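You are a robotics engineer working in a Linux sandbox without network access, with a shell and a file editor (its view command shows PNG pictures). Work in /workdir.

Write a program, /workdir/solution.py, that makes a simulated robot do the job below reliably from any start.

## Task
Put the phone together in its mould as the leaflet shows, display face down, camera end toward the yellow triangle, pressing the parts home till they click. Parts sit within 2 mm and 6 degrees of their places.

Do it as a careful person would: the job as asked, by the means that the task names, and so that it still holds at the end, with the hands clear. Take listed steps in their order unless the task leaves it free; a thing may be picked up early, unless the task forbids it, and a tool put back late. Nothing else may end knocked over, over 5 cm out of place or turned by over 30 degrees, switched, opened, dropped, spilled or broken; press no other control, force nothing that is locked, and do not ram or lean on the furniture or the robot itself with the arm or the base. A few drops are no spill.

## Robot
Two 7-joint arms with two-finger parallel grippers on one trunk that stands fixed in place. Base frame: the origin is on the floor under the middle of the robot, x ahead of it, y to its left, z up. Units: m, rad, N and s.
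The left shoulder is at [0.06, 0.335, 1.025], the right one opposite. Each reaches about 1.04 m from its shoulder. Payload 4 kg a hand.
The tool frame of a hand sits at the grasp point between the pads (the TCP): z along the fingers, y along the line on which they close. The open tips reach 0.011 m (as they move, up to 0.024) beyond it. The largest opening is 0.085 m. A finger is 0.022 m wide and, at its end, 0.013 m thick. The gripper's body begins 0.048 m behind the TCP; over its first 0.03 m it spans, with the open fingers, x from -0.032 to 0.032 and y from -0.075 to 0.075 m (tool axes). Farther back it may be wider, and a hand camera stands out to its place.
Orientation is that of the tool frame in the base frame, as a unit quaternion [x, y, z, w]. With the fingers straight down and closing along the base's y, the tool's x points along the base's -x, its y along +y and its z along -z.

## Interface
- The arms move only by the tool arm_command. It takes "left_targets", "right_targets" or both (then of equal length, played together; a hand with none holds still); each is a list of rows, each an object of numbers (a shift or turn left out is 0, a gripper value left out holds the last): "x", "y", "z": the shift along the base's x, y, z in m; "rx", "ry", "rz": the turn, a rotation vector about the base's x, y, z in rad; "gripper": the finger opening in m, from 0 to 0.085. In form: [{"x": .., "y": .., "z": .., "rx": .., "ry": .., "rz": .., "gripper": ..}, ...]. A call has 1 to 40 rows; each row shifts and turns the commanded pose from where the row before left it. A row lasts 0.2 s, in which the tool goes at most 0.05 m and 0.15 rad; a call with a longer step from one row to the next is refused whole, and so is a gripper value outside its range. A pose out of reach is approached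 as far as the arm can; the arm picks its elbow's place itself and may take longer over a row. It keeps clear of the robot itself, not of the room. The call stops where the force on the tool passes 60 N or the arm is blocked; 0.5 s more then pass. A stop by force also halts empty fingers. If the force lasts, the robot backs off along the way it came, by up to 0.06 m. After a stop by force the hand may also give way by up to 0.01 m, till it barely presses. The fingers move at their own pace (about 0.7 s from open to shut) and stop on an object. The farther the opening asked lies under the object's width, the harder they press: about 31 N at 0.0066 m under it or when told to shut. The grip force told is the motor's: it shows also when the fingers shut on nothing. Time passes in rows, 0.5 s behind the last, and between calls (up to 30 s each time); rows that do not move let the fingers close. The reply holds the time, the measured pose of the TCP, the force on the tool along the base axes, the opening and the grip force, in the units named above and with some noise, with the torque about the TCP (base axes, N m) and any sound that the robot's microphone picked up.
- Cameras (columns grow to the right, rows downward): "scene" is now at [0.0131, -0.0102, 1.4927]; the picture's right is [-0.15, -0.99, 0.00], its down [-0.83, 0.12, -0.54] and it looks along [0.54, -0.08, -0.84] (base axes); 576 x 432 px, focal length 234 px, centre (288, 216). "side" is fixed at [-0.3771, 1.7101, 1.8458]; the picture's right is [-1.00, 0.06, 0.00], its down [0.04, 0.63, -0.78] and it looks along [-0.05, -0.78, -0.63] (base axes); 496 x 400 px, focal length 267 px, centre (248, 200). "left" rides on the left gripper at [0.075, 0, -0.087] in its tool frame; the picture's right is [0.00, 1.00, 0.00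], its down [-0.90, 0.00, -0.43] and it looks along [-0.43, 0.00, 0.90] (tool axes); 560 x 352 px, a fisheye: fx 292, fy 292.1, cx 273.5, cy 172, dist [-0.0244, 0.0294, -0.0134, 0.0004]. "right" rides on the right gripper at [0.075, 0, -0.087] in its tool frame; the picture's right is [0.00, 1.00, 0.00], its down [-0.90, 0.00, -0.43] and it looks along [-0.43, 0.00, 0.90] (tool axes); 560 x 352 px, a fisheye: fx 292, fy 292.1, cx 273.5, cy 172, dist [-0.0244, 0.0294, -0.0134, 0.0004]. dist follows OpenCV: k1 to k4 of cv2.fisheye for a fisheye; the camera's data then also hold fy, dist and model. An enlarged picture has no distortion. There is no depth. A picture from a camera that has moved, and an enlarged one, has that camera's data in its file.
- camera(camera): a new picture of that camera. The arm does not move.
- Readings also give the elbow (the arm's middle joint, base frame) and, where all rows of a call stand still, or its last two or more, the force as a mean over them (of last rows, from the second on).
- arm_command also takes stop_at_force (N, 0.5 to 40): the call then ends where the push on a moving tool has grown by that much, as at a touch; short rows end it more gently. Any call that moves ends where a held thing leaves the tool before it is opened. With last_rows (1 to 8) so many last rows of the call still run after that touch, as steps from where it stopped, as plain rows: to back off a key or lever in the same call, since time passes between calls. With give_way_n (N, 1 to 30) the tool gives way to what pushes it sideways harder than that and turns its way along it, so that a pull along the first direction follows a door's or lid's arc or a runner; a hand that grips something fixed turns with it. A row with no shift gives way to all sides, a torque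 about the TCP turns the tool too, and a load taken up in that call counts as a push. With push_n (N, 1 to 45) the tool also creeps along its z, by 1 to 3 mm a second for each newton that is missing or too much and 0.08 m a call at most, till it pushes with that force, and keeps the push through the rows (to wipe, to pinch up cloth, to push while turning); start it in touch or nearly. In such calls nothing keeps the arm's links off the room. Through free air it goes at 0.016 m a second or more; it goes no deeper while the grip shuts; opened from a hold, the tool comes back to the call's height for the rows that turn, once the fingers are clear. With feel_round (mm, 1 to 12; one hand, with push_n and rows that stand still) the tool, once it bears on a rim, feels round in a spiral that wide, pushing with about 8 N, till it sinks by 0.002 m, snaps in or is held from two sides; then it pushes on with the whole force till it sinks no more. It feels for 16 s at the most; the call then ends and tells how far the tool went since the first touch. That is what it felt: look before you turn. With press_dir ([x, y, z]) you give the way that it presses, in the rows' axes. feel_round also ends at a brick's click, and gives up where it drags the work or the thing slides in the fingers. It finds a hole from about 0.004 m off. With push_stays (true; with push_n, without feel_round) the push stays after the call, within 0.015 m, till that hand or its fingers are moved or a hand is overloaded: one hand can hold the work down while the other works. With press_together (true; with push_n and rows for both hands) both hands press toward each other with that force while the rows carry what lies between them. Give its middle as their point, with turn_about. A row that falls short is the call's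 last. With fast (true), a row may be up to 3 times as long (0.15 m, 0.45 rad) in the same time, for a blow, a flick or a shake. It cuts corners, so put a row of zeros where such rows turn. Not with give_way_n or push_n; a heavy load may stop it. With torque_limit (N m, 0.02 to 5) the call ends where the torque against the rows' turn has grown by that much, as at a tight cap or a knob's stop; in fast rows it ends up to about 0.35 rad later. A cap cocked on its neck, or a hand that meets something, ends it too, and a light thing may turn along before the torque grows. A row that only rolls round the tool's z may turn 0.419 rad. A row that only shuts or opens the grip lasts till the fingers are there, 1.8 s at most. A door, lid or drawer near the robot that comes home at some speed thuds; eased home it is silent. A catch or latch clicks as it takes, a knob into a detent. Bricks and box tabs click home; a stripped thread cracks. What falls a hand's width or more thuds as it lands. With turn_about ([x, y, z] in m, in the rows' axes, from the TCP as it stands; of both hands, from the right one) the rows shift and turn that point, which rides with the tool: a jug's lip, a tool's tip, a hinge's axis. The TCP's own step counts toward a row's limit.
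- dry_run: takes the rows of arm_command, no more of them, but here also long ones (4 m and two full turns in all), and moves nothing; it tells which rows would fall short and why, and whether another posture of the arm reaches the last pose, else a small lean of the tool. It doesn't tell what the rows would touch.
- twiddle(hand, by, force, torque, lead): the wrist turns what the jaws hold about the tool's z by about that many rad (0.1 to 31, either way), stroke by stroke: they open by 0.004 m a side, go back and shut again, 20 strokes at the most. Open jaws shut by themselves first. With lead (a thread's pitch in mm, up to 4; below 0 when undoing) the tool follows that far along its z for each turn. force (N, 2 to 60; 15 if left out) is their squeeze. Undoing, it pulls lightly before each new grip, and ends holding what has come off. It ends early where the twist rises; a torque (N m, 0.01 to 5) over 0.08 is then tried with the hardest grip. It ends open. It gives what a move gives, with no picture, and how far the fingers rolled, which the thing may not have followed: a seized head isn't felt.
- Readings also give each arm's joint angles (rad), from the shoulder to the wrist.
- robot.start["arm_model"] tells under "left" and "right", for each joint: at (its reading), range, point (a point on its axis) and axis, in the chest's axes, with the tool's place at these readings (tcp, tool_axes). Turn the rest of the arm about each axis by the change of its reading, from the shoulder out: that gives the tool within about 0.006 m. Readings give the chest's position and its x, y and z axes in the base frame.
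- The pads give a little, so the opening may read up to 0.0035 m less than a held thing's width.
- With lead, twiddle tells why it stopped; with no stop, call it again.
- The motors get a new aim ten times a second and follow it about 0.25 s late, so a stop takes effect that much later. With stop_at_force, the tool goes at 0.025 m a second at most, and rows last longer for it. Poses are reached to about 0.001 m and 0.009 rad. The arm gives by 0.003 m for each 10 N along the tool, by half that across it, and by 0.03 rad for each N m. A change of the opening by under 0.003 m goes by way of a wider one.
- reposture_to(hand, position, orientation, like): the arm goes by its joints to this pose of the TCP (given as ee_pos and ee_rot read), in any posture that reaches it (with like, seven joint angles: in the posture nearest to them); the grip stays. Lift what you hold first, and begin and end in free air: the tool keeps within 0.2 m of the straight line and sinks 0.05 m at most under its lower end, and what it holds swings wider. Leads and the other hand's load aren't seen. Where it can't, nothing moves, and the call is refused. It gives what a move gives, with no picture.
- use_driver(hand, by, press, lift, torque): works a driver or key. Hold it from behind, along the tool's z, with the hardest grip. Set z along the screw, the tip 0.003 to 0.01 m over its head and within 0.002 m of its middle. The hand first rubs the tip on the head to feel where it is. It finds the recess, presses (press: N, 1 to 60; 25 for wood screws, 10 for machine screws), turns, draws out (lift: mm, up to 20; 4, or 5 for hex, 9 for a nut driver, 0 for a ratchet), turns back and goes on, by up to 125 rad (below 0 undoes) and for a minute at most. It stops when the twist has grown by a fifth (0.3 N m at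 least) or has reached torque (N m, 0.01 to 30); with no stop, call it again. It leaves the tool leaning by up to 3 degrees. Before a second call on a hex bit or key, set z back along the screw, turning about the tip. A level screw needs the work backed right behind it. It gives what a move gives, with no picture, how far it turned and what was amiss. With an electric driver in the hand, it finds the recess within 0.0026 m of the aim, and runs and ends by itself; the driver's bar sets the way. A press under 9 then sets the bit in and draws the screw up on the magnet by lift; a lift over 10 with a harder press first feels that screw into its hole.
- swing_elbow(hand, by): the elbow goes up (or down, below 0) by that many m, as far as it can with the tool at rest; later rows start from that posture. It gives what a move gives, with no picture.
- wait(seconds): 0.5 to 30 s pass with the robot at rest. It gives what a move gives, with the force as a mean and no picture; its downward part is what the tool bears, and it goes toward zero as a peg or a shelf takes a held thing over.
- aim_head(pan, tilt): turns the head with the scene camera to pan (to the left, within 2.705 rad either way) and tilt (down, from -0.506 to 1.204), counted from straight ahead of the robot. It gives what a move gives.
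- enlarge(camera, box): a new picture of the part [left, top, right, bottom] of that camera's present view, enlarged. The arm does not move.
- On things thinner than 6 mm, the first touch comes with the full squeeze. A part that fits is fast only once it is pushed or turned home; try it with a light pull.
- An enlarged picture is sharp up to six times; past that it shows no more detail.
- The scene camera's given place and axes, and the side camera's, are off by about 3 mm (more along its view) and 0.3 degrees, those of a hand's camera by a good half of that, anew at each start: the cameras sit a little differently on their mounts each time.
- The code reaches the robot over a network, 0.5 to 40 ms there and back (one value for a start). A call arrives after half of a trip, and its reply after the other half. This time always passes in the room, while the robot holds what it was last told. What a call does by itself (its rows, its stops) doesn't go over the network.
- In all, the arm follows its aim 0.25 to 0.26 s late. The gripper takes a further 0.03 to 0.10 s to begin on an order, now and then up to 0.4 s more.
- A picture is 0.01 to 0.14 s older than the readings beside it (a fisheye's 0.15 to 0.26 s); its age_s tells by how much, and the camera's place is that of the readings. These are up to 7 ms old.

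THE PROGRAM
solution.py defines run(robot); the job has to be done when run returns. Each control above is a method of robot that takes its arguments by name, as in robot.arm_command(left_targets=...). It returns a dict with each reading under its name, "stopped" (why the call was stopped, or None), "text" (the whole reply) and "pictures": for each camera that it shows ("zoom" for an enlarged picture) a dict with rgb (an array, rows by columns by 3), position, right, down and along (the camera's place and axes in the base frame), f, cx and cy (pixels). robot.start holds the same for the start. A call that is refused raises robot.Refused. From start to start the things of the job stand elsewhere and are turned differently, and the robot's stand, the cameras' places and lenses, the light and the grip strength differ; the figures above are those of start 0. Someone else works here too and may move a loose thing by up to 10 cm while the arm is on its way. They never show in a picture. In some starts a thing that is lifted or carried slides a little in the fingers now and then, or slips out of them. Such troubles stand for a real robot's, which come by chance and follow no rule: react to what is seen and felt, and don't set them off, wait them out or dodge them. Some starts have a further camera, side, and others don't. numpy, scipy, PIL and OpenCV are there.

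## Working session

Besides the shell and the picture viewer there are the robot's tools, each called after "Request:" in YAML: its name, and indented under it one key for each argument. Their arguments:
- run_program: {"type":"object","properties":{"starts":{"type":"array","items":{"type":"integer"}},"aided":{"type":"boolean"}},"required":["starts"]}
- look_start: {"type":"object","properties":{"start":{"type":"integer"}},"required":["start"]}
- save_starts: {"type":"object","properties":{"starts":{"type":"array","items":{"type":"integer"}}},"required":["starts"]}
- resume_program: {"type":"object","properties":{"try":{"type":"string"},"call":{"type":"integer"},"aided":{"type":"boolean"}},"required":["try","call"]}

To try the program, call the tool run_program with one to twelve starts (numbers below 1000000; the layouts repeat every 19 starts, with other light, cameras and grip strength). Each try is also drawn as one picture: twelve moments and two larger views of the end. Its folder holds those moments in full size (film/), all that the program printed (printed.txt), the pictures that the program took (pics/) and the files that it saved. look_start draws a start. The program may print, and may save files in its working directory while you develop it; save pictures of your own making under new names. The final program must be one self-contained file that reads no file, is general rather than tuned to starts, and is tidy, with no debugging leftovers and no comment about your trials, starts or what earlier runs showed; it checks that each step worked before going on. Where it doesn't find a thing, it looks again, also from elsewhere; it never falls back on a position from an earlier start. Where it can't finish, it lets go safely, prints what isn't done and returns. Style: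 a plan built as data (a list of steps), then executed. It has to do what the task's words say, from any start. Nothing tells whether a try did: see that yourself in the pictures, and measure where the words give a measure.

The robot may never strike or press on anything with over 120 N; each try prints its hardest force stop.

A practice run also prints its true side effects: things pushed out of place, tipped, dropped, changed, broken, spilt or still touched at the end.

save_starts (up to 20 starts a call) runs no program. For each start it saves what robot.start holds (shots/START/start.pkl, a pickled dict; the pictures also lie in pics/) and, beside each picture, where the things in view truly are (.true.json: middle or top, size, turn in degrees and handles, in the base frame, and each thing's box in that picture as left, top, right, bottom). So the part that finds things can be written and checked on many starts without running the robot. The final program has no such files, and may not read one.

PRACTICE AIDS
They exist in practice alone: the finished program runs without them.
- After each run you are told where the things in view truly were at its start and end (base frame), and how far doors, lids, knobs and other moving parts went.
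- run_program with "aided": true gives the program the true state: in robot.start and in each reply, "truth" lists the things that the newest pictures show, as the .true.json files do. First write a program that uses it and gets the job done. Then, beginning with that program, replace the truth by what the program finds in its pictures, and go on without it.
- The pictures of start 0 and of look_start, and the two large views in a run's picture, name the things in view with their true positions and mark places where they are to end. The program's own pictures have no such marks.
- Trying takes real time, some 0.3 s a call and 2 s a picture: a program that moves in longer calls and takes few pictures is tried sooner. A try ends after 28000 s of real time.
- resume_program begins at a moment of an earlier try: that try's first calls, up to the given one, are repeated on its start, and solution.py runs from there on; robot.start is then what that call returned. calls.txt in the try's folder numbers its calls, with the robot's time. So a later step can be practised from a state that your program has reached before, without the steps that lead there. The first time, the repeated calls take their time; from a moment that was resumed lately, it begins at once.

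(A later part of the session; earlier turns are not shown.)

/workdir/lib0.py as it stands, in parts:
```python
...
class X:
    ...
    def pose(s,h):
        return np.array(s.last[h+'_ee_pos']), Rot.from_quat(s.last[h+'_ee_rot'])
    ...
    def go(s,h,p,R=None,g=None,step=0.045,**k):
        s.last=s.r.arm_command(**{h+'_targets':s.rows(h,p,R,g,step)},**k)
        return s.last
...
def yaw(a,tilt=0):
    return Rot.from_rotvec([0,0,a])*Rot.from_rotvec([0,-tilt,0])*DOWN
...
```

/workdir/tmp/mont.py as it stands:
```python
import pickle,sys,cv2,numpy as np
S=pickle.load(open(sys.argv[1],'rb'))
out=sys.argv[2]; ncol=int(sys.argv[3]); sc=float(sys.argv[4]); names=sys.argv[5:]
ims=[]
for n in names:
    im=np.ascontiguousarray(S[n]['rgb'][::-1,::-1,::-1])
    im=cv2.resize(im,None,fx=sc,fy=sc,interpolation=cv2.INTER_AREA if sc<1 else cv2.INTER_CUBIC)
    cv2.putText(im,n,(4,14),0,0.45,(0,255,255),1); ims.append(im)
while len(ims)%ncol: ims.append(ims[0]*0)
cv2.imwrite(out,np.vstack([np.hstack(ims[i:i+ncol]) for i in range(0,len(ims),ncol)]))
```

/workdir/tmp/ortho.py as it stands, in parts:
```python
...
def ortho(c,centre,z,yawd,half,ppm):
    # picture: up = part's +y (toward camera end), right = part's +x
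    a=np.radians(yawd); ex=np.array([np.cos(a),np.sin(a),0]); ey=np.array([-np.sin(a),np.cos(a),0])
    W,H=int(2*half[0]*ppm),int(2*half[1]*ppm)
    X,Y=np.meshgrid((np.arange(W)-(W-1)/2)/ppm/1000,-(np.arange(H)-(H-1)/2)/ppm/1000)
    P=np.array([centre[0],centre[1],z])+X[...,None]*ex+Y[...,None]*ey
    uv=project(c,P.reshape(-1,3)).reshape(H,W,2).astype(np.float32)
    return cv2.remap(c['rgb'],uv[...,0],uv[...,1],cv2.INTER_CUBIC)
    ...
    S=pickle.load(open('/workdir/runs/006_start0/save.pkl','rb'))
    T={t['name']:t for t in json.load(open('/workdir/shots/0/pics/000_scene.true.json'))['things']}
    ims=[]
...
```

Request:
run_program:
  starts: [0]

```text
start 0: the program ran to its end; ended at 150 s after 116 calls; force stops 0; side effects: none; picture: runs/007_start0/film.png
truly, at the start (base frame, m): cleaned display middle [0.438, 0.174, 0.754], turned -89.0 degrees; earpiece middle [0.421, -0.223, 0.755], turned -89.0 degrees; selfie camera middle [0.469, -0.222, 0.755], turned -89.0 degrees; vibration motor middle [0.517, -0.221, 0.755], turned -89.0 degrees; middle frame middle [0.439, 0.084, 0.755], turned -89.0 degrees; main board middle [0.548, 0.175, 0.754], turned -89.0 degrees; board cover middle [0.549, 0.085, 0.754], turned -89.0 degrees; small battery middle [0.622, 0.176, 0.755], turned -89.0 degrees; link cable middle [0.623, 0.086, 0.755], turned -89.0 degrees; phone back middle [0.463, -0.132, 0.756], turned -89.0 degrees; charging board middle [0.583, -0.116, 0.755], turned -89.0 degrees; main camera middle [0.584, -0.174, 0.755], turned -89.0 degrees; wide camera middle [0.585, -0.232, 0.755], turned -89.0 degrees; loudspeaker middle [0.647, -0.115, 0.755], turned -89.0 degrees; port cover middle [0.648, -0.173, 0.755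], turned -89.0 degrees; lens cover middle [0.649, -0.231, 0.754], turned -89.0 degrees
truly, at the end (base frame, m): cleaned display middle [0.438, 0.174, 0.754], turned -89.0 degrees; earpiece middle [0.421, -0.223, 0.755], turned -89.0 degrees; selfie camera middle [0.469, -0.222, 0.755], turned -89.0 degrees; vibration motor middle [0.517, -0.221, 0.755], turned -89.0 degrees; middle frame middle [0.439, 0.084, 0.755], turned -89.0 degrees; main board middle [0.548, 0.175, 0.754], turned -89.0 degrees; board cover middle [0.549, 0.085, 0.754], turned -89.0 degrees; small battery middle [0.622, 0.176, 0.755], turned -89.0 degrees; link cable middle [0.623, 0.086, 0.755], turned -89.0 degrees; phone back middle [0.463, -0.132, 0.756], turned -89.0 degrees; charging board middle [0.583, -0.116, 0.755], turned -89.0 degrees; main camera middle [0.584, -0.174, 0.755], turned -89.0 degrees; wide camera middle [0.585, -0.232, 0.755], turned -89.0 degrees; loudspeaker middle [0.647, -0.115, 0.755], turned -89.0 degrees; port cover middle [0.648, -0.173, 0.755], turned -89.0 degrees; lens cover middle [0.649, -0.231, 0.754], turned -89.0 degrees
force on the tool changed by as much as was asked; the commanded pose now lies on the row's line, as far along as the tool got []
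    99.1 [0.4997, -0.0142, 0.782] [0.003, 1.0, 0.0, -0.001] F [0.6, 0.5, 1.0] T [0.0, 0.0, 0.01] w 0.0001 22.9 None []
time_s: 99.8
left_ee_pos: [0.4986, -0.0147, 0.8129]
left_ee_rot: [0.004, 1.0, -0.002, 0.001]
left_ft_force: [-0.5, -0.2, 0.8]
left_torque: [0.0, 0.0, -0.02]
left_grip_width: 0.0001
left_finger_force: 22.8
left_joint angles: [0.11, 1.461, -1.676, 1.379, 1.485, 1.691, 1.649]
left_elbow: [0.4744, 0.2982, 1.0776]
right_ee_pos: [0.5378, -0.3369, 0.9937]
right_ee_rot: [0.0, 1.0, 0.0, 0.001]
right_ft_force: [0.8, -0.2, 0.4]
right_torque: [0.0, 0.04, -0.01]
right_grip_width: 0.0852
right_finger_force: 0.0
right_joint angles: [0.564, 0.562, 0.96, 1.482, -0.466, 1.339, -2.71]
right_elbow: [0.2573, -0.2156, 1.3796]
left joints allow a turn about the tool's z of: [1.396, -4.712]
chest position: [0.0, 0.0001, 1.0249]
chest axes: [[1.0, 0.0, 0.0], [0.0, 1.0, 0.0], [0.0, 0.0, 1.0]]
head pan, tilt: [-0.147, 0.998]
direct right [0.58, -0.2, 0.83] [ 0.9  0.6  0.5  0.  -2.   0. ]
    [ 0.6 -0.6 -0.7  0.   0.   0. ]
    [ 0.6  0.3 -0.8  0.  -2.   0. ]
    [ 0.   0.4  0.1  0.  -2.   0. ]
    [0.1 0.1 0.  2.  6.  0. ]
    [ 0.6  0.1 -0.4  0.  -2.   0. ]
    [ 0.4 -0.1  0.8  0.  -2.   0. ]
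loop [ 0.3 -2.  -1.1  0.   8.   0. ]
    [ 0.2  1.4  0.4  0.  -2.   0. ]
    [ 0.3 -0.2 -0.7  0.  -2.   0. ]
    [-0.1  0.1 -0.3  0.  -2.   0. ]
    [0.2 0.3 0.7 0.  0.  0. ]
    [-0.2 -0.5 -0.3  0.   0.   0. ]
steps down
    [ 0.  -0.5  0.   0.  -2.   0. ]
    [-0.2 -0.5 -0.3  0.  -2.   0. ]
    [-0.3 -0.7 -0.1  0.  -2.   0. ]
    [-1.2 -0.4 -0.3  0.  -2.   0. ]
    [-0.6 -0.9  0.2  0.  -2.   0. ]
  still  [-0.6 -0.9  0.3  0.  -2.   0. ]
direct right [0.46, -0.01, 0.83] [-1.3  1.1  0.  -6.   0.  -2. ]
    [-0.2  1.   0.9  2.  -2.   8. ]
    [-0.4 -0.1  0.1  2.  -2.  -2. ]
    [-0.5 -0.1  0.1 -8.   0.  -4. ]
    [-0.4  0.8 -0.3  0.  -2.  -2. ]
    [ 0.3 -0.5  0.1  2.   4.   4. ]
    [-0.6 -0.4  0.2  2.   4.   4. ]
loop [0.  0.5 0.5 4.  4.  4. ]
    [ 0.  -0.1  0.1 -6.  -4.  -4. ]
    [ 0.1 -0.6  0.2 -4.   6.   6. ]
    [ 0.3 -0.9 -1.1  4.  -4.  -4. ]
    [-0.5  1.1  0.8  4.  -4.  -4. ]
    [ 0.4  0.2 -0.7 -6.   8.   6. ]
steps down
    [ 0.4  0.3 -1.2 -4.   8.   6. ]
    [ 0.3  0.2 -1.2 -4.   8.   6. ]
    [ 1.4 -0.1 -1.1 -4.   8.   6. ]
    [ 0.1  0.2 -1.1 -4.   8.   6. ]
    [ 0.3  0.2 -1.3 -4.   8.   6. ]
  still  [ 0.3  0.3 -1.1 -4.   8.   6. ]
```

```bash
cd /workdir; head -c 7000 $(ls -d runs/*|tail -1)/printed.txt
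```

```text
direct left [0.45, 0.1, 0.83] [ 1.3  1.4 -1.   0.   0.   0. ]
    [0.5 0.4 0.4 0.  0.  0. ]
    [0.5 0.5 0.5 0.  0.  0. ]
    [ 0.6 -0.8 -0.5  0.   0.   0. ]
    [ 0.7 -0.7 -0.3  0.   0.   0. ]
    [-0.4 -0.4 -0.5  0.   0.   0. ]
    [-0.2  0.5 -0.5  0.   0.   0. ]
loop [-0.4  0.1  0.1  0.   2.   0. ]
    [-0.3 -0.1  0.3  0.   0.   0. ]
    [-0.3  0.1 -0.4  0.   0.   0. ]
    [ 0.7  0.1 -0.1  0.   0.   0. ]
    [ 0.   0.1 -0.7  0.   0.   0. ]
    [-0.4 -0.5  1.1  0.   0.   0. ]
steps down
    [-0.1  0.6  1.5  0.   0.   0. ]
    [-0.4 -0.5  1.1  0.   0.   0. ]
    [ 0.4 -0.4  1.2  0.   0.   0. ]
    [ 0.5 -0.6  1.1  0.   0.   0. ]
    [ 0.3 -0.5  0.9  0.   0.   0. ]
  still  [ 0.4 -0.6  1.   0.   0.   0. ]
direct left [0.56, -0.01, 0.83] [ 0.5  0.7  0.9 -2.  -2.   0. ]
    [ 0.1 -0.3 -0.4 -2.  -2.   0. ]
    [ 0.2 -0.3  0.9 -2.  -2.   0. ]
    [ 0.2 -0.3  0.8 -2.  -2.   0. ]
    [ 0.  -0.2 -0.7 -2.  -2.   0. ]
    [ 0.3  0.1 -0.4  6.   2.   0. ]
    [ 0.4 -0.1 -0.1  6.   2.   2. ]
loop [ 0.6 -0.5  0.1 -6.  -4.   2. ]
    [-0.8  0.  -0.8  6.   4.   0. ]
    [ 0.1  0.  -0.2  6.  -4.   0. ]
    [ 0.6 -0.1  0.7 -4.  -2.   0. ]
    [-0.2  0.3  0.6 -4.  -4.   0. ]
    [ 0.3 -0.4  0.3 -2.   8.   0. ]
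steps down
    [ 0.2 -0.2  0.2 -2.   6.   0. ]
    [ 0.   0.1 -0.3 -2.   6.   0. ]
    [-0.1  0.1 -0.5 -2.   6.   0. ]
    [ 0.2  0.  -0.5 -2.   6.   0. ]
    [ 0.2  0.  -0.5 -2.   6.   0. ]
  still  [ 0.2  0.  -0.4 -2.   6.   0. ]
touch 0.085 52.4 [0.5068, -0.0131, 0.769] [0.643, 0.766, 0.001, 0.001] F [-0.6, 0.8, 1.7] T [-0.02, 0.04, -0.03] w 0.0853 0.0 None []
    53.4 [0.5068, -0.0131, 0.7689] [0.643, 0.766, 0.001, 0.001] F [0.1, -0.2, 1.5] T [-0.02, 0.08, 0.01] w 0.0853 0.1 None []
touch 0.06 61.1 [0.5072, -0.0123, 0.7769] [0.642, 0.767, 0.001, 0.001] F [0.3, 0.1, 1.0] T [0.0, 0.04, 0.03] w 0.0605 0.0 stopped in row 23 (left hand): the force on the tool changed by as much as was asked; the commanded pose now lies on the row's line, as far along as the tool got []
    62.1 [0.5072, -0.0123, 0.7769] [0.642, 0.767, 0.001, 0.001] F [0.3, 0.8, 0.4] T [0.0, 0.03, -0.01] w 0.0605 0.1 None []
touch 0.044 71.3 [0.5074, -0.0106, 0.78] [0.644, 0.765, 0.001, 0.001] F [-0.7, 0.6, -0.3] T [0.0, 0.02, -0.03] w 0.0445 0.1 stopped in row 30 (left hand): the force on the tool changed by as much as was asked; the commanded pose now lies on the row's line, as far along as the tool got []
    72.3 [0.5075, -0.0106, 0.7801] [0.645, 0.764, 0.002, 0.002] F [0.7, 0.1, -0.4] T [-0.05, 0.01, -0.03] w 0.0445 0.2 None []
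touch 0.025 81.1 [0.501, -0.0146, 0.7819] [-0.002, 1.0, 0.001, 0.001] F [-0.8, 0.4, 0.4] T [-0.01, 0.01, 0.0] w 0.025 0.1 stopped in row 20 (left hand): the force on the tool changed by as much as was asked; the commanded pose now lies on the row's line, as far along as the tool got []
    82.1 [0.501, -0.0147, 0.7819] [-0.001, 1.0, 0.001, 0.002] F [-0.5, 0.1, -0.1] T [0.01, 0.0, 0.02] w 0.025 0.0 None []
touch 0.012 89.5 [0.5003, -0.0136, 0.7824] [-0.002, 1.0, 0.0, -0.001] F [-0.2, 0.1, -0.8] T [0.02, 0.01, 0.02] w 0.0122 0.1 stopped in row 21 (left hand): the force on the tool changed by as much as was asked; the commanded pose now lies on the row's line, as far along as the tool got []
    90.5 [0.5003, -0.0136, 0.7824] [-0.002, 1.0, 0.0, -0.002] F [1.0, 0.2, -0.4] T [-0.04, 0.03, -0.02] w 0.0122 0.0 None []
touch 0.0 98.1 [0.4997, -0.0142, 0.782] [0.003, 1.0, 0.0, -0.001] F [-0.3, -0.3, 1.2] T [0.03, 0.02, 0.0] w 0.0001 23.0 stopped in row 20 (left hand): the force on the tool changed by as much as was asked; the commanded pose now lies on the row's line, as far along as the tool got []
    99.1 [0.4997, -0.0142, 0.782] [0.003, 1.0, 0.0, -0.001] F [0.6, 0.5, 1.0] T [0.0, 0.0, 0.01] w 0.0001 22.9 None []
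time_s: 99.8
left_ee_pos: [0.4986, -0.0147, 0.8129]
left_ee_rot: [0.004, 1.0, -0.002, 0.001]
left_ft_force: [-0.5, -0.2, 0.8]
left_torque: [0.0, 0.0, -0.02]
left_grip_width: 0.0001
left_finger_force: 22.8
left_joint angles: [0.11, 1.461, -1.676, 1.379, 1.485, 1.691, 1.649]
left_elbow: [0.4744, 0.2982, 1.0776]
right_ee_pos: [0.5378, -0.3369, 0.9937]
right_ee_rot: [0.0, 1.0, 0.0, 0.001]
right_ft_force: [0.8, -0.2, 0.4]
right_torque: [0.0, 0.04, -0.01]
right_grip_width: 0.0852
right_finger_force: 0.0
right_joint angles: [0.564, 0.562, 0.96, 1.482, -0.466, 1.339, -2.71]
right_elbow: [0.2573, -0.2156, 1.3796]
left joints allow a turn about the tool's z of: [1.396, -4.712]
chest position: [0.0, 0.0001, 1.0249]
chest axes: [[1.0, 0.0, 0.0], [0.0, 1.0, 0.0], [0.0, 0.0, 1.0]]
head pan, tilt: [-0.147, 0.998]
direct right [0.58, -0.2, 0.83] [ 0.9  0.6  0.5  0.  -2.   0. ]
    [ 0.6 -0.6 -0.7  0.   0.   0. ]
    [ 0.6  0.3 -0.8  0.  -2.   0. ]
    [ 0.   0.4  0.1  0.  -2.   0. ]
    [0.1 0.1 0.  2.  6.  0. ]
    [ 0.6  0.1 -0.4  0.  -2.   0. ]
    [ 0.4 -0.1  0.8  0.  -2.   0. ]
loop [ 0.3 -2.  -1.1  0.   8.   0. ]
    [ 0.2  1.4  0.4  0.  -2.   0. ]
    [ 0.3 -0.2 -0.7  0.  -2.   0. ]
    [-0.1  0.1 -0.3  0.  -2.   0. ]
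    [0.2 0.3 0.7 0.  0.  0. ]
    [-0.2 -0.5 -0.3  0.   0.   0. ]
steps down
    [ 0.  -0.5  0.   0.  -2.   0. ]
    [-0.2 -0.5 -0.3  0.  -2.   0. ]
    [-0.3 -0.7 -0.1  0.  -2.   0. ]
    [-1.2 -0.4 -0.3  0.  -2.   0. ]
    [-0.6 -0.9  0.2  0.  -2.   0. ]
  still  [-0.6 -0.9  0.3  0.  -2.   0. ]
direct right [0.46, -0.01, 0.83] [-1.3  1.1  0.  -6.   0.  -2. ]
    [-0.2  1.   0.9  2.  -2.   8. ]
    [-0.4 -0.1  0.1  2.  -2.  -2. ]
    [-0.5 -0.1  0.1 -8.   0.  -4. ]
    [-0.4  0.8 -0.3  0.  -2.  -2. ]
    [ 0.3 -0.5  0.1  2.   4.   4. ]
    [-0.6 -0.4  0.2  2.   4.   4. ]
loop [0.  0.5 0.5 4.  4.  4. ]
    [ 0.  -0.1  0.1 -6.  -4.  -4. ]
    [ 0.1 -0.6  0.2 -4.   6.   6. ]
    [ 0.3 -0.9 -1.1  4.  -4.  -4. ]
    [-0.5  1.1  0.8  4.  -4.  -4. ]
    [ 0.4  0.2 -0.7 -6.   8.   6. ]
steps down
    [ 0.4  0.3 -1.2 -4.   8.   6. ]
    [ 0.3  0.2 -1.2 -4.   8.   6. ]
    [ 1.4 -0.1 -1.1 -4.   8.   6. ]
    [ 0.1  0.2 -1.1 -4.   8.   6. ]
    [ 0.3  0.2 -1.3 -4.   8.   6. ]
  still  [ 0.3  0.3 -1.1 -4.   8.   6. ]
```

```bash
cd /workdir
cat > body.py <<'E'
CAMP=np.array([0.075,0,-0.087])
SAVE={}
def view(x,h,P,dist,az,el,half,name,g=None):
    R=yaw(az,el-0.445)
    ax=R.apply([-0.43,0,0.903])
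    C=np.array(P)-ax*dist
    x.go(h,C-R.apply(CAMP),R,g=g)
    x.last=x.r.wait(seconds=0.5)
    r=x.r.enlarge(camera=h,box=[274-half,172-half,274+half,172+half])
    z=r['pictures']['zoom']; z['ee']=(x.last[h+'_ee_pos'],x.last[h+'_ee_rot']); z['hand']=h; z['w']=x.last[h+'_grip_width']
    SAVE[name]=z
    print(name,np.round((x.pose(h)[0]-C+R.apply(CAMP))*1000,1),x.last[h+'_joint angles'])
def run(robot):
    x=X(robot)
    T={t['name']:np.array(t['centre']) for t in robot.start['truth']}
    x.go('right',[0.40,-0.33,1.10],yaw(0))
    x.last=robot.reposture_to(hand='right',position=[0.40,-0.33,1.10],orientation=[0,1,0,0],like=[-0.417,0.574,-1.037,1.564,0.508,1.297,2.45])
    print(x.last['text'])
    M=np.array([0.502,-0.014,0.758])
    for h,s in(('left',1),('right',-1)):
        k=0
        for az,el,dx,d in [(0,0.445,0,0.22),(0,0.2,0.04,0.18),(0,0.8,0.04,0.18),(0,0.6,-0.05,0.18),(0.8*s,0.445,0,0.22),(1.57*s,0.445,0,0.22),(1.57*s,0.8,0.05,0.18),(1.57*s,0.8,-0.05,0.18),(2.4*s,0.445,0,0.22),(3.0*s,0.445,0,0.22),(1.5*s,0.3,0,0.22),(-0.5*s,0.6,0,0.22)]:
            view(x,h,M+[dx,0,0],d,az,el,110 if d>0.2 else 85,f'mould_{h}_{k}'); k+=1
        for w in (0.085,0.06,0.025,0.01,0):
            x.go(h,[0.5,0.03*s,0.85],yaw(0),g=w)
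            x.last=x.r.wait(seconds=1)
            z=robot.enlarge(camera=h,box=[274-125,50,274+125,300] if w>0.03 else [274-60,90,274+60,210])['pictures']['zoom']
            z['ee']=(x.last[h+'_ee_pos'],x.last[h+'_ee_rot']); z['hand']=h; z['w']=x.last[h+'_grip_width']
            SAVE[f'fing_{h}_{w}']=z
        x.go(h,[0.5,0.03*s,0.88],yaw(0),g=0.085)
        for az,el,tag in ((0,0.15,'a'),(0,0.7,'b'),(1.57*s,0.7,'c')):
            for n,p in T.items():
                if (p[1]>0)!=(s>0): continue
                big=n in('cleaned display','middle frame','phone back')
                mid=n in('small battery','link cable','main board')
                half=118 if big else 72 if mid else 46
                view(x,h,p,0.18 if big or mid else 0.165,az,el,half,n+'_'+tag)
                if n=='middle frame':
                    view(x,h,p+[0.04,0,0],0.165,az,el,64,n+'_top_'+tag)
                    view(x,h,p-[0.04,0,0],0.165,az,el,64,n+'_bot_'+tag)
        x.go(h,[0.45,0.42*s,1.05],yaw(0))
    pickle.dump(SAVE,open('save.pkl','wb'))
E
cat lib0.py body.py > solution.py
```

```text
(no output)
```

Request:
run_program:
  starts: [0]
  aided: true

```text
start 0: the program ran to its end; ended at 256 s after 270 calls; force stops 0; side effects: none; picture: runs/008_start0/film.png
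truly, at the start (base frame, m): cleaned display middle [0.438, 0.174, 0.754], turned -89.0 degrees; earpiece middle [0.421, -0.223, 0.755], turned -89.0 degrees; selfie camera middle [0.469, -0.222, 0.755], turned -89.0 degrees; vibration motor middle [0.517, -0.221, 0.755], turned -89.0 degrees; middle frame middle [0.439, 0.084, 0.755], turned -89.0 degrees; main board middle [0.548, 0.175, 0.754], turned -89.0 degrees; board cover middle [0.549, 0.085, 0.754], turned -89.0 degrees; small battery middle [0.622, 0.176, 0.755], turned -89.0 degrees; link cable middle [0.623, 0.086, 0.755], turned -89.0 degrees; phone back middle [0.463, -0.132, 0.756], turned -89.0 degrees; charging board middle [0.583, -0.116, 0.755], turned -89.0 degrees; main camera middle [0.584, -0.174, 0.755], turned -89.0 degrees; wide camera middle [0.585, -0.232, 0.755], turned -89.0 degrees; loudspeaker middle [0.647, -0.115, 0.755], turned -89.0 degrees; port cover middle [0.648, -0.173, 0.755], turned -89.0 degrees; lens cover middle [0.649, -0.231, 0.754], turned -89.0 degrees
truly, at the end (base frame, m): cleaned display middle [0.438, 0.174, 0.754], turned -89.0 degrees; earpiece middle [0.421, -0.223, 0.755], turned -89.0 degrees; selfie camera middle [0.469, -0.222, 0.755], turned -89.0 degrees; vibration motor middle [0.517, -0.221, 0.755], turned -89.0 degrees; middle frame middle [0.439, 0.084, 0.755], turned -89.0 degrees; main board middle [0.548, 0.175, 0.754], turned -89.0 degrees; board cover middle [0.549, 0.085, 0.754], turned -89.0 degrees; small battery middle [0.622, 0.176, 0.755], turned -89.0 degrees; link cable middle [0.623, 0.086, 0.755], turned -89.0 degrees; phone back middle [0.463, -0.132, 0.756], turned -89.0 degrees; charging board middle [0.583, -0.116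, 0.755], turned -89.0 degrees; main camera middle [0.584, -0.174, 0.755], turned -89.0 degrees; wide camera middle [0.585, -0.232, 0.755], turned -89.0 degrees; loudspeaker middle [0.647, -0.115, 0.755], turned -89.0 degrees; port cover middle [0.648, -0.173, 0.755], turned -89.0 degrees; lens cover middle [0.649, -0.231, 0.754], turned -89.0 degrees
3, 0.771, -0.915, 1.705, 0.836, 0.92, 2.309]
earpiece_a [-0.5 -0.3 -2.2] [-0.288, 0.92, -0.871, 1.679, 0.581, 1.155, 2.365]
selfie camera_a [ 0.2 -0.6  1.2] [-0.246, 0.979, -0.85, 1.492, 0.585, 1.265, 2.428]
vibration motor_a [-1.2  1.3  0.2] [-0.204, 1.044, -0.834, 1.306, 0.592, 1.353, 2.494]
phone back_a [ 1.2 -0.7  0.2] [-0.065, 0.983, -0.857, 1.407, 0.541, 1.299, 2.307]
charging board_a [0.3 0.3 0.8] [0.091, 1.215, -0.791, 0.792, 0.579, 1.588, 2.525]
main camera_a [ 1.2 -0.9  0.8] [-0.03, 1.18, -0.791, 0.894, 0.581, 1.548, 2.581]
wide camera_a [-1.7  0.2  0.6] [-0.133, 1.147, -0.784, 0.979, 0.597, 1.513, 2.635]
loudspeaker_a [-0.8 -0.7 -2.5] [0.276, 1.442, -0.714, 0.087, 0.609, 1.909, 2.793]
port cover_a [-0.4  0.8 -0.3] [0.119, 1.344, -0.719, 0.374, 0.593, 1.787, 2.777]
lens cover_a [-0.3 -0.4  1.1] [-0.002, 1.312, -0.766, 0.485, 0.642, 1.749, 2.806]
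earpiece_b [-0.4 -1.   0.4] [0.044, 0.471, -0.422, 2.318, 1.096, 0.321, 1.696]
selfie camera_b [ 1.4  0.5 -0.4] [-0.012, 0.541, -0.452, 2.182, 0.998, 0.377, 1.869]
vibration motor_b [1.1 0.7 1.3] [-0.089, 0.621, -0.529, 2.025, 0.915, 0.482, 2.014]
phone back_b [-3.7  0.4 -1.5] [0.209, 0.553, -0.506, 2.096, 0.92, 0.517, 1.71]
charging board_b [ 0.7 -1.5  1. ] [0.106, 0.782, -0.562, 1.686, 0.85, 0.696, 2.005]
main camera_b [-0.5  0.1  0.2] [-0.019, 0.75, -0.569, 1.766, 0.864, 0.635, 2.077]
wide camera_b [2.1 0.2 0.7] [-0.175, 0.738, -0.599, 1.806, 0.857, 0.6, 2.197]
loudspeaker_b [ 0.6  0.9 -1.3] [0.084, 0.894, -0.592, 1.457, 0.822, 0.801, 2.149]
port cover_b [-0.8  1.3 -0.7] [-0.038, 0.86, -0.602, 1.541, 0.827, 0.747, 2.215]
lens cover_b [-1.5 -0.6  2.5] [-0.173, 0.843, -0.627, 1.583, 0.817, 0.728, 2.314]
earpiece_c [ 0.9  0.4 -1.6] [0.367, 0.606, -0.183, 1.944, 0.466, 0.791, 0.684]
selfie camera_c [ 1.  -0.8  1.1] [0.319, 0.665, -0.188, 1.794, 0.456, 0.867, 0.768]
vibration motor_c [-0.2  1.  -1.1] [0.291, 0.74, -0.19, 1.635, 0.449, 0.941, 0.834]
phone back_c [ 1.6 -1.8  0.4] [0.49, 0.721, -0.22, 1.621, 0.408, 1.012, 0.653]
charging board_c [ 1.  -1.2 -2.3] [0.424, 0.942, -0.206, 1.185, 0.412, 1.194, 0.829]
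main camera_c [-0.4  0.6  1. ] [0.332, 0.881, -0.202, 1.309, 0.428, 1.119, 0.881]
wide camera_c [-0.6  1.9 -1. ] [0.236, 0.846, -0.199, 1.393, 0.443, 1.059, 0.949]
loudspeaker_c [-0.5 -2.5  1.7] [0.401, 1.07, -0.201, 0.881, 0.408, 1.347, 0.941]
port cover_c [-0.6  1.2 -0.2] [0.318, 1.012, -0.197, 1.016, 0.422, 1.26, 0.983]
lens cover_c [-0.9  0.2 -1.4] [0.222, 0.969, -0.194, 1.124, 0.436, 1.182, 1.04]
```

```bash
cd /workdir; head -24 runs/008_start0/printed.txt | cut -c1-150 | grep -i -E "right|turn"; cat > tmp/chk.py <<'E'
import sys; sys.path.insert(0,'/workdir')
from lib0 import *
np.set_printoptions(precision=2,suppress=True,linewidth=200)
S=pickle.load(open('runs/008_start0/save.pkl','rb'))
for n,c in S.items():
    if not n.startswith('mould'): continue
    p,q=c['ee']; R=Rot.from_quat(q)
    print(n,'tool',R.inv().apply(c['position']-p)*1000,'base',(c['position']-p-R.apply([0.075,0,-0.0873]))*1000,R.inv().apply(c['along'])*1000,R.inv().apply(c['right'])*1000)
E
python3 tmp/chk.py; python3 tmp/mont.py runs/008_start0/save.pkl tmp/m.png 5 0.6 fing_left_0.085 fing_left_0.06 fing_left_0.025 fing_left_0.01 fing_left_0 mould_left_0 mould_left_4 mould_left_5 mould_left_8 mould_left_9
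```

```text
right_ee_pos: [0.4002, -0.3299, 1.1001]
right_ee_rot: [-0.001, 1.0, -0.001, -0.002]
right_ft_force: [-0.6, 0.0, 0.6]
right_torque: [0.01, -0.03, 0.02]
right_grip_width: 0.0852
right_finger_force: 0.0
right_joint angles: [-1.066, 0.288, -1.375, 1.588, 0.284, 1.503, 2.822]
right_elbow: [0.1071, -0.4345, 1.4304]
mould_left_0 tool [ 73.9   0.  -87.4] base [1.1 0.  0.1] [-429.6    0.8  903. ] [  -0.9 1000.    -1.3]
mould_left_1 tool [ 74.1   -0.3  -87.98] base [ 1.04 -0.3   0.44] [-428.88    1.7   903.34] [   0.21 1000.     -1.7 ]
mould_left_2 tool [ 73.87   0.06 -86.57] base [ 1.31  0.05 -0.29] [-429.07    1.23  903.34] [  -0.53 1000.     -1.58]
mould_left_3 tool [ 73.89  -0.24 -87.18] base [ 1.12 -0.24  0.05] [-430.08    0.83  902.75] [  -0.49 1000.02   -1.1 ]
mould_left_4 tool [ 74.16  -1.43 -87.41] base [ 1.61 -0.39  0.11] [-430.52    1.32  902.65] [  -0.37 1000.01   -1.63]
mould_left_5 tool [ 75.76  -1.65 -87.35] base [ 1.65 -0.76  0.04] [-432.07    0.94  901.8 ] [   0.07 1000.01   -0.98]
mould_left_6 tool [ 75.62  -1.37 -87.62] base [ 1.37 -0.69  0.09] [-432.6     1.18  901.62] [   0.05 1000.     -1.34]
mould_left_7 tool [ 75.3   -1.51 -87.77] base [ 1.51 -0.46  0.33] [-430.36    1.5   902.67] [  -0.15 1000.01   -1.73]
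mould_left_8 tool [ 76.4   -1.04 -87.39] base [ 1.74 -0.18  0.09] [-432.6    -0.17  901.6 ] [  -1.51 1000.     -0.51]
mould_left_9 tool [ 76.84   0.25 -87.41] base [ 1.79 -0.51  0.1 ] [-431.03   -1.49  902.33] [  -0.2  1000.02    1.58]
mould_left_10 tool [ 75.59  -1.41 -87.57] base [ 1.36 -0.64  0.36] [-431.37    0.48  902.21] [  0.51 999.97  -0.18]
mould_left_11 tool [ 73.69   0.38 -87.01] base [ 1.36 -0.31 -0.07] [-429.09   -0.12  903.27] [  -0.98 1000.03   -0.43]
mould_right_0 tool [ 75.8   -0.15 -87.4 ] base [-0.8  -0.15  0.1 ] [-430.1     0.69  902.81] [  -0.6  1000.01   -1.1 ]
mould_right_1 tool [ 75.6   -0.55 -87.41] base [-0.55 -0.55  0.25] [-428.47    1.76  903.55] [  -0.42 1000.01   -2.08]
mould_right_2 tool [ 75.68  -0.71 -87.53] base [-0.72 -0.71 -0.02] [-429.88    1.1   902.94] [  -0.83 1000.02   -1.65]
mould_right_3 tool [ 75.81  -0.17 -87.28] base [-0.79 -0.17 -0.15] [-429.14    0.93  903.21] [  -2.06 1000.     -1.97]
mould_right_4 tool [ 75.15  -0.98 -87.29] base [-0.81 -0.57 -0.02] [-428.45    0.27  903.54] [  -0.96 1000.01   -0.72]
mould_right_5 tool [ 74.52  -0.46 -87.29] base [-0.46 -0.48 -0.01] [-428.57   -0.08  903.5 ] [  -1.03 1000.01   -0.34]
mould_right_6 tool [ 74.72  -0.74 -87.39] base [-0.74 -0.24  0.17] [-429.31   -1.06  903.14] [   0.92 1000.01    1.65]
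mould_right_7 tool [ 74.74  -0.44 -87.43] base [-0.44 -0.2   0.21] [-428.53   -1.85  903.47] [  -0.84 1000.03    1.58]
mould_right_8 tool [ 74.18  -0.23 -87.6 ] base [-0.77 -0.38  0.3 ] [-429.88   -1.15  902.9 ] [  -0.29 1000.05    1.2 ]
mould_right_9 tool [ 74.44   0.16 -87.32] base [-0.53 -0.23  0.02] [-431.39   -1.1   902.18] [  -1.22 1000.04    0.65]
mould_right_10 tool [ 74.67  -0.9  -87.41] base [-0.87 -0.41  0.05] [-428.42    0.01  903.69] [   0.25 1000.02    0.03]
mould_right_11 tool [ 75.89  -0.46 -87.75] base [-0.61 -0.86  0.31] [-430.27    1.81  902.66] [   0.54 1000.     -1.79]
```

View /workdir/tmp/m.png

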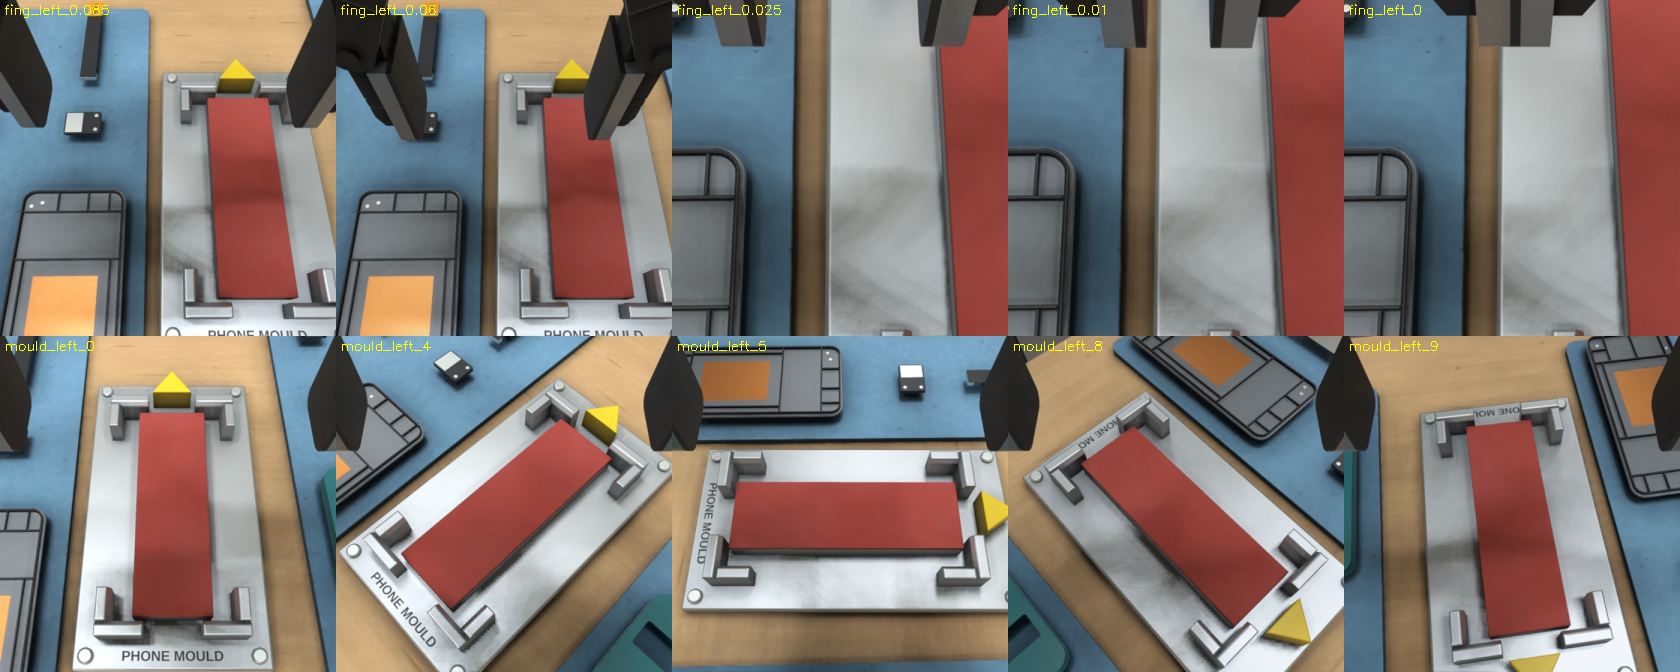

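```bash
cd /workdir; cat > tmp/ba.py <<'E'
import sys; sys.path.insert(0,'/workdir')
from lib0 import *
from scipy.optimize import least_squares
from scipy.ndimage import map_coordinates, gaussian_filter1d
np.set_printoptions(precision=2,suppress=True,linewidth=200)
S=pickle.load(open(sys.argv[1] if len(sys.argv)>1 else 'runs/008_start0/save.pkl','rb'))
def axes(c):
    A=np.stack([c['right'],c['down'],c['along']],1); return Rot.from_matrix(A).as_matrix()
MOUNT=Rot.from_matrix(np.array([[0,1,0],[-0.9028,0,-0.4302],[-0.4302,0,0.9028]]).T)
def campose(c,hyp,m):
    if hyp=='cam': p,A=c['position'],axes(c)
    else:
        R=Rot.from_quat(c['ee'][1]); p=np.array(c['ee'][0])+R.apply([0.075,0,-0.0873]); A=(R*MOUNT).as_matrix()
        if hyp=='mix': A=axes(c)
    return p+A@MOUNT.inv().apply(m[:3])/1000, A@Rot.from_rotvec(m[3:6]/1000).as_matrix()
def proj(c,p,A,P):
    q=(P-p)@A; return c['f']*q[:,:2]/q[:,2:]+[c['cx'],c['cy']]
def model(g):
    W,L,th,tw,t0,t1,tz=g
    P=[];N=[];K=[]
    def poly(V,z,k,n):
        for a,b in zip(V,np.roll(V,-1,0)):
            d=(b-a)/np.linalg.norm(b-a)
            for t in np.linspace(0.1,0.9,n):
                P.append([*(a+t*(b-a)),z]); N.append([d[1],-d[0],0]); K.append(k)
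    poly(np.array([[-W,-L],[W,-L],[W,L],[-W,L]])/2,0,0,14)
    poly(np.array([[-tw/2,t0],[tw/2,t0],[0,t1]]),tz,1,6)
    return np.array(P),np.array(N),np.array(K)
def world(P,pose):
    R=Rot.from_rotvec([0,0,pose[3]/1000]); return R.apply(P)/1000+pose[:3]/1000
def pts(g,pose,p):
    P,N,K=model(g); Nw=Rot.from_rotvec([0,0,pose[3]/1000]).apply(N); Pw=world(P,pose)
    near=np.einsum('ij,ij->i',Nw,p-Pw)>0
    Pw[(K==0)&near,2]-=g[2]/1000
    return Pw,Nw,K,near
def measure(c,p,A,g,pose,rad):
    Pw,Nw,K,near=pts(g,pose,p)
    uv=proj(c,p,A,Pw); T=proj(c,p,A,Pw+np.cross([0,0,1],Nw)*1e-4)-uv; T/=np.linalg.norm(T,axis=1)[:,None]
    n=np.stack([T[:,1],-T[:,0]],1); n*=np.sign(np.einsum('ij,ij->i',n,proj(c,p,A,Pw+Nw*1e-4)-uv))[:,None]
    im=c['rgb'].astype(float)
    F=[(im[...,0]-im[...,1]), im[...,0]+im[...,1]-2*im[...,2]]
    s=np.arange(-rad-3,rad+3.01,0.25); out=np.zeros((len(uv),2)); ok=np.zeros(len(uv),bool)
    for i in range(len(uv)):
        G=uv[i]+s[:,None,None]*n[i]+np.arange(-3,4)[None,:,None]*T[i]
        if G.min()<0 or G.max()>559: continue
        pr=map_coordinates(F[K[i]],[G[...,1],G[...,0]],order=1).mean(1)
        d=-gaussian_filter1d(pr,3,order=1)*4; d[np.abs(s)>rad]=0; j=d.argmax()
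        if d[j]>6 and abs(s[j])<rad-0.3 and not (K[i]==1 and near[i]): ok[i]=True; out[i]=uv[i]+s[j]*n[i]
    return out,n,ok
if __name__=='__main__':
  for hyp in ('cam','ee','mix'):
    for h in ('left','right'):
        V=[c for n,c in S.items() if n.startswith('mould_'+h)]
        x=np.r_[502,-14,758,-1571,np.zeros(6),42,126,1,24,76,92,8]
        for rad in (18,10,5,3,3):
            Ms=[measure(c,*campose(c,hyp,x[4:10]),x[10:],x[:4],rad) for c in V]
            def f(x,split=False):
                r=[]
                for c,(o,n,ok) in zip(V,Ms):
                    p,A=campose(c,hyp,x[4:10]); uv=proj(c,p,A,pts(x[10:],x[:4],p)[0])
                    r.append(np.einsum('ij,ij->i',uv-o,n)[ok]*np.linalg.norm(p-x[:3]/1000)*1000/c['f'])
                return r if split else np.concatenate(r)
            s=least_squares(f,x,loss='soft_l1',f_scale=0.15); x=s.x
        print(hyp,h,'pose',x[:4],'mount',x[4:10],'geo',x[10:]); print('   rms mm',np.array([np.median(np.abs(r))*1.48 for r in f(x,True)]),len(s.fun))
E
python3 tmp/ba.py
```

```text
cam left pose [  506.26   -15.08   758.5  -1568.85] mount [-2.06  0.17 -1.07 -1.79  0.57 -3.92] geo [  39.79  123.88    0.53 1025.48 -611.65   91.25    4.96]
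   rms mm [0.24 0.16 0.18 0.09 0.24 0.24 0.07 0.16 0.01 0.06 0.   0.13] 555
cam right pose [  504.12   -15.24   757.73 -1573.46] mount [-0.71  2.67  0.1  -0.27  5.4   1.7 ] geo [ 39.84 124.01   1.32  23.91  74.2   91.16   4.98]
   rms mm [0.13 0.07 0.13 0.16 0.13 0.24 0.07 0.23 0.12 0.12 0.12 0.19] 648
ee left pose [  505.02   -15.13   758.03 -1570.83] mount [-1.67  0.6  -0.91 -2.06 -1.8  -1.92] geo [ 39.82 124.03   0.66  24.06  74.07  91.24   5.07]
   rms mm [0.12 0.21 0.07 0.09 0.12 0.12 0.07 0.31 0.37 0.24 0.12 0.12] 646
ee right pose [  504.93   -15.08   757.49 -1570.36] mount [-0.42  2.49  0.8  -2.15  6.06 -0.7 ] geo [ 39.81 123.89   1.25  23.71  74.16  90.96   5.08]
   rms mm [0.13 0.07 0.01 0.08 0.13 0.13 0.19 0.14 0.12 0.   0.01 0.13] 648
mix left pose [  504.74   -14.82   758.05 -1568.38] mount [-1.57  0.63 -0.92 -2.23 -1.38 -4.7 ] geo [ 39.84 124.04   0.58  23.75  74.24  91.07   5.17]
   rms mm [0.12 0.15 0.12 0.17 0.13 0.12 0.15 0.17 0.24 0.13 0.12 0.12] 643
mix right pose [  504.77   -14.8    757.99 -1570.08] mount [-0.79  2.82 -0.48  0.52  4.48 -2.09] geo [ 39.92 124.11   1.06  24.18  74.12  91.23   4.95]
   rms mm [0.24 0.06 0.   0.1  0.01 0.12 0.15 0.06 0.11 0.12 0.13 0.19] 647
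```

```bash
cd /workdir
cat > tmp/og.py <<'E'
import sys; sys.path.insert(0,'/workdir'); sys.path.insert(0,'/workdir/tmp')
a=sys.argv; sys.argv=a[:1]
from ba import *
sys.argv=a
import json
MNT={'left':np.array([-1.67,0.6,-0.91,-2.06,-1.8,-1.92]),'right':np.array([-0.42,2.49,0.8,-2.15,6.06,-0.7])}
T={t['name']:t for t in json.load(open('/workdir/shots/0/pics/000_scene.true.json'))['things']}
def og(n,pose,z,box,ppm,grid=5,gamma=0.7):
    c=S[n]; p,A=campose(c,'ee',MNT[c['hand']])
    xs=np.arange(box[0],box[2],1/ppm); ys=np.arange(box[3],box[1],-1/ppm)
    X,Y=np.meshgrid(xs,ys); P=world(np.stack([X,Y,X*0+z],-1).reshape(-1,3),np.array(pose,float))
    uv=proj(c,p,A,P).reshape(*X.shape,2).astype(np.float32)
    im=cv2.remap(c['rgb'],uv[...,0],uv[...,1],cv2.INTER_CUBIC)[:,:,::-1]
    im=np.ascontiguousarray((255*(im/255.)**gamma).astype(np.uint8))
    for x in np.arange(np.ceil(box[0]/grid)*grid,box[2],grid):
        u=int(round((x-box[0])*ppm)); cv2.putText(im,f'{x:g}',(u-8,10),0,0.33,(0,255,255),1)
        for y in np.arange(np.ceil(box[1]/grid)*grid,box[3],grid):
            v=int(round((box[3]-y)*ppm)); cv2.drawMarker(im,(u,v),(255,0,255),cv2.MARKER_CROSS,3)
            if x-box[0]<grid: cv2.putText(im,f'{y:g}',(0,v+3),0,0.33,(0,255,255),1)
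    cv2.putText(im,f'{n} z={z}',(20,im.shape[0]-4),0,0.4,(0,255,0),1)
    return im
def ppose(n): t=T[n]; return [t['centre'][0]*1000,t['centre'][1]*1000,753,np.radians(t['yaw'])*1000]
def save(rows,f='/workdir/tmp/m.png'):
    rs=[]
    for r in rows:
        H=max(i.shape[0] for i in r); rs.append(np.hstack([np.pad(i,((0,H-i.shape[0]),(0,2),(0,0))) for i in r]))
    W=max(i.shape[1] for i in rs); cv2.imwrite(f,np.vstack([np.pad(i,((0,2),(0,W-i.shape[1]),(0,0))) for i in rs]))
M=[505,-15.1,758,-1570.6]
E
python3 - <<'E'
import sys; sys.path.insert(0,'/workdir/tmp')
from og import *
b=(-52,40,52,98)
save([[og('mould_left_1',M,5,b,8),og('mould_left_6',M,5,b,8)],[og('mould_left_1',M,-10,b,8),og('mould_left_9',M,-10,(-52,-96,52,-38),8)]])
E
python3 - <<'E'
import json
zs=set()
for i in range(19):
    for c in('scene','left','right'):
        for t in json.load(open(f'/workdir/shots/{i}/pics/000_{c}.true.json'))['things']: zs.add((t['name'],tuple(t['foot_top_z']),tuple(t['size'])))
print(sorted(zs))
E
```

```text
[('board cover', (0.753, 0.756), (0.023, 0.016, 0.003)), ('charging board', (0.753, 0.757), (0.017, 0.022, 0.004)), ('cleaned display', (0.753, 0.755), (0.06, 0.128, 0.002)), ('earpiece', (0.753, 0.757), (0.015, 0.01, 0.004)), ('large parts board', (0.74, 0.756), (0.172, 0.3, 0.016)), ('lens cover', (0.753, 0.756), (0.031, 0.018, 0.003)), ('link cable', (0.753, 0.756), (0.011, 0.075, 0.003)), ('loudspeaker', (0.753, 0.758), (0.018, 0.022, 0.005)), ('main board', (0.753, 0.755), (0.054, 0.025, 0.002)), ('main camera', (0.753, 0.758), (0.013, 0.013, 0.005)), ('middle frame', (0.753, 0.756), (0.06, 0.128, 0.003)), ('phone back', (0.753, 0.76), (0.06, 0.128, 0.007)), ('port cover', (0.753, 0.757), (0.016, 0.013, 0.004)), ('selfie camera', (0.753, 0.758), (0.01, 0.01, 0.005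)), ('small battery', (0.753, 0.757), (0.044, 0.06, 0.005)), ('small parts board', (0.74, 0.759), (0.172, 0.3, 0.019)), ('spacer sleeve', (0.745, 0.78), (0.018, 0.018, 0.035)), ('vibration motor', (0.753, 0.757), (0.009, 0.009, 0.004)), ('wide camera', (0.753, 0.757), (0.01, 0.01, 0.004))]
```

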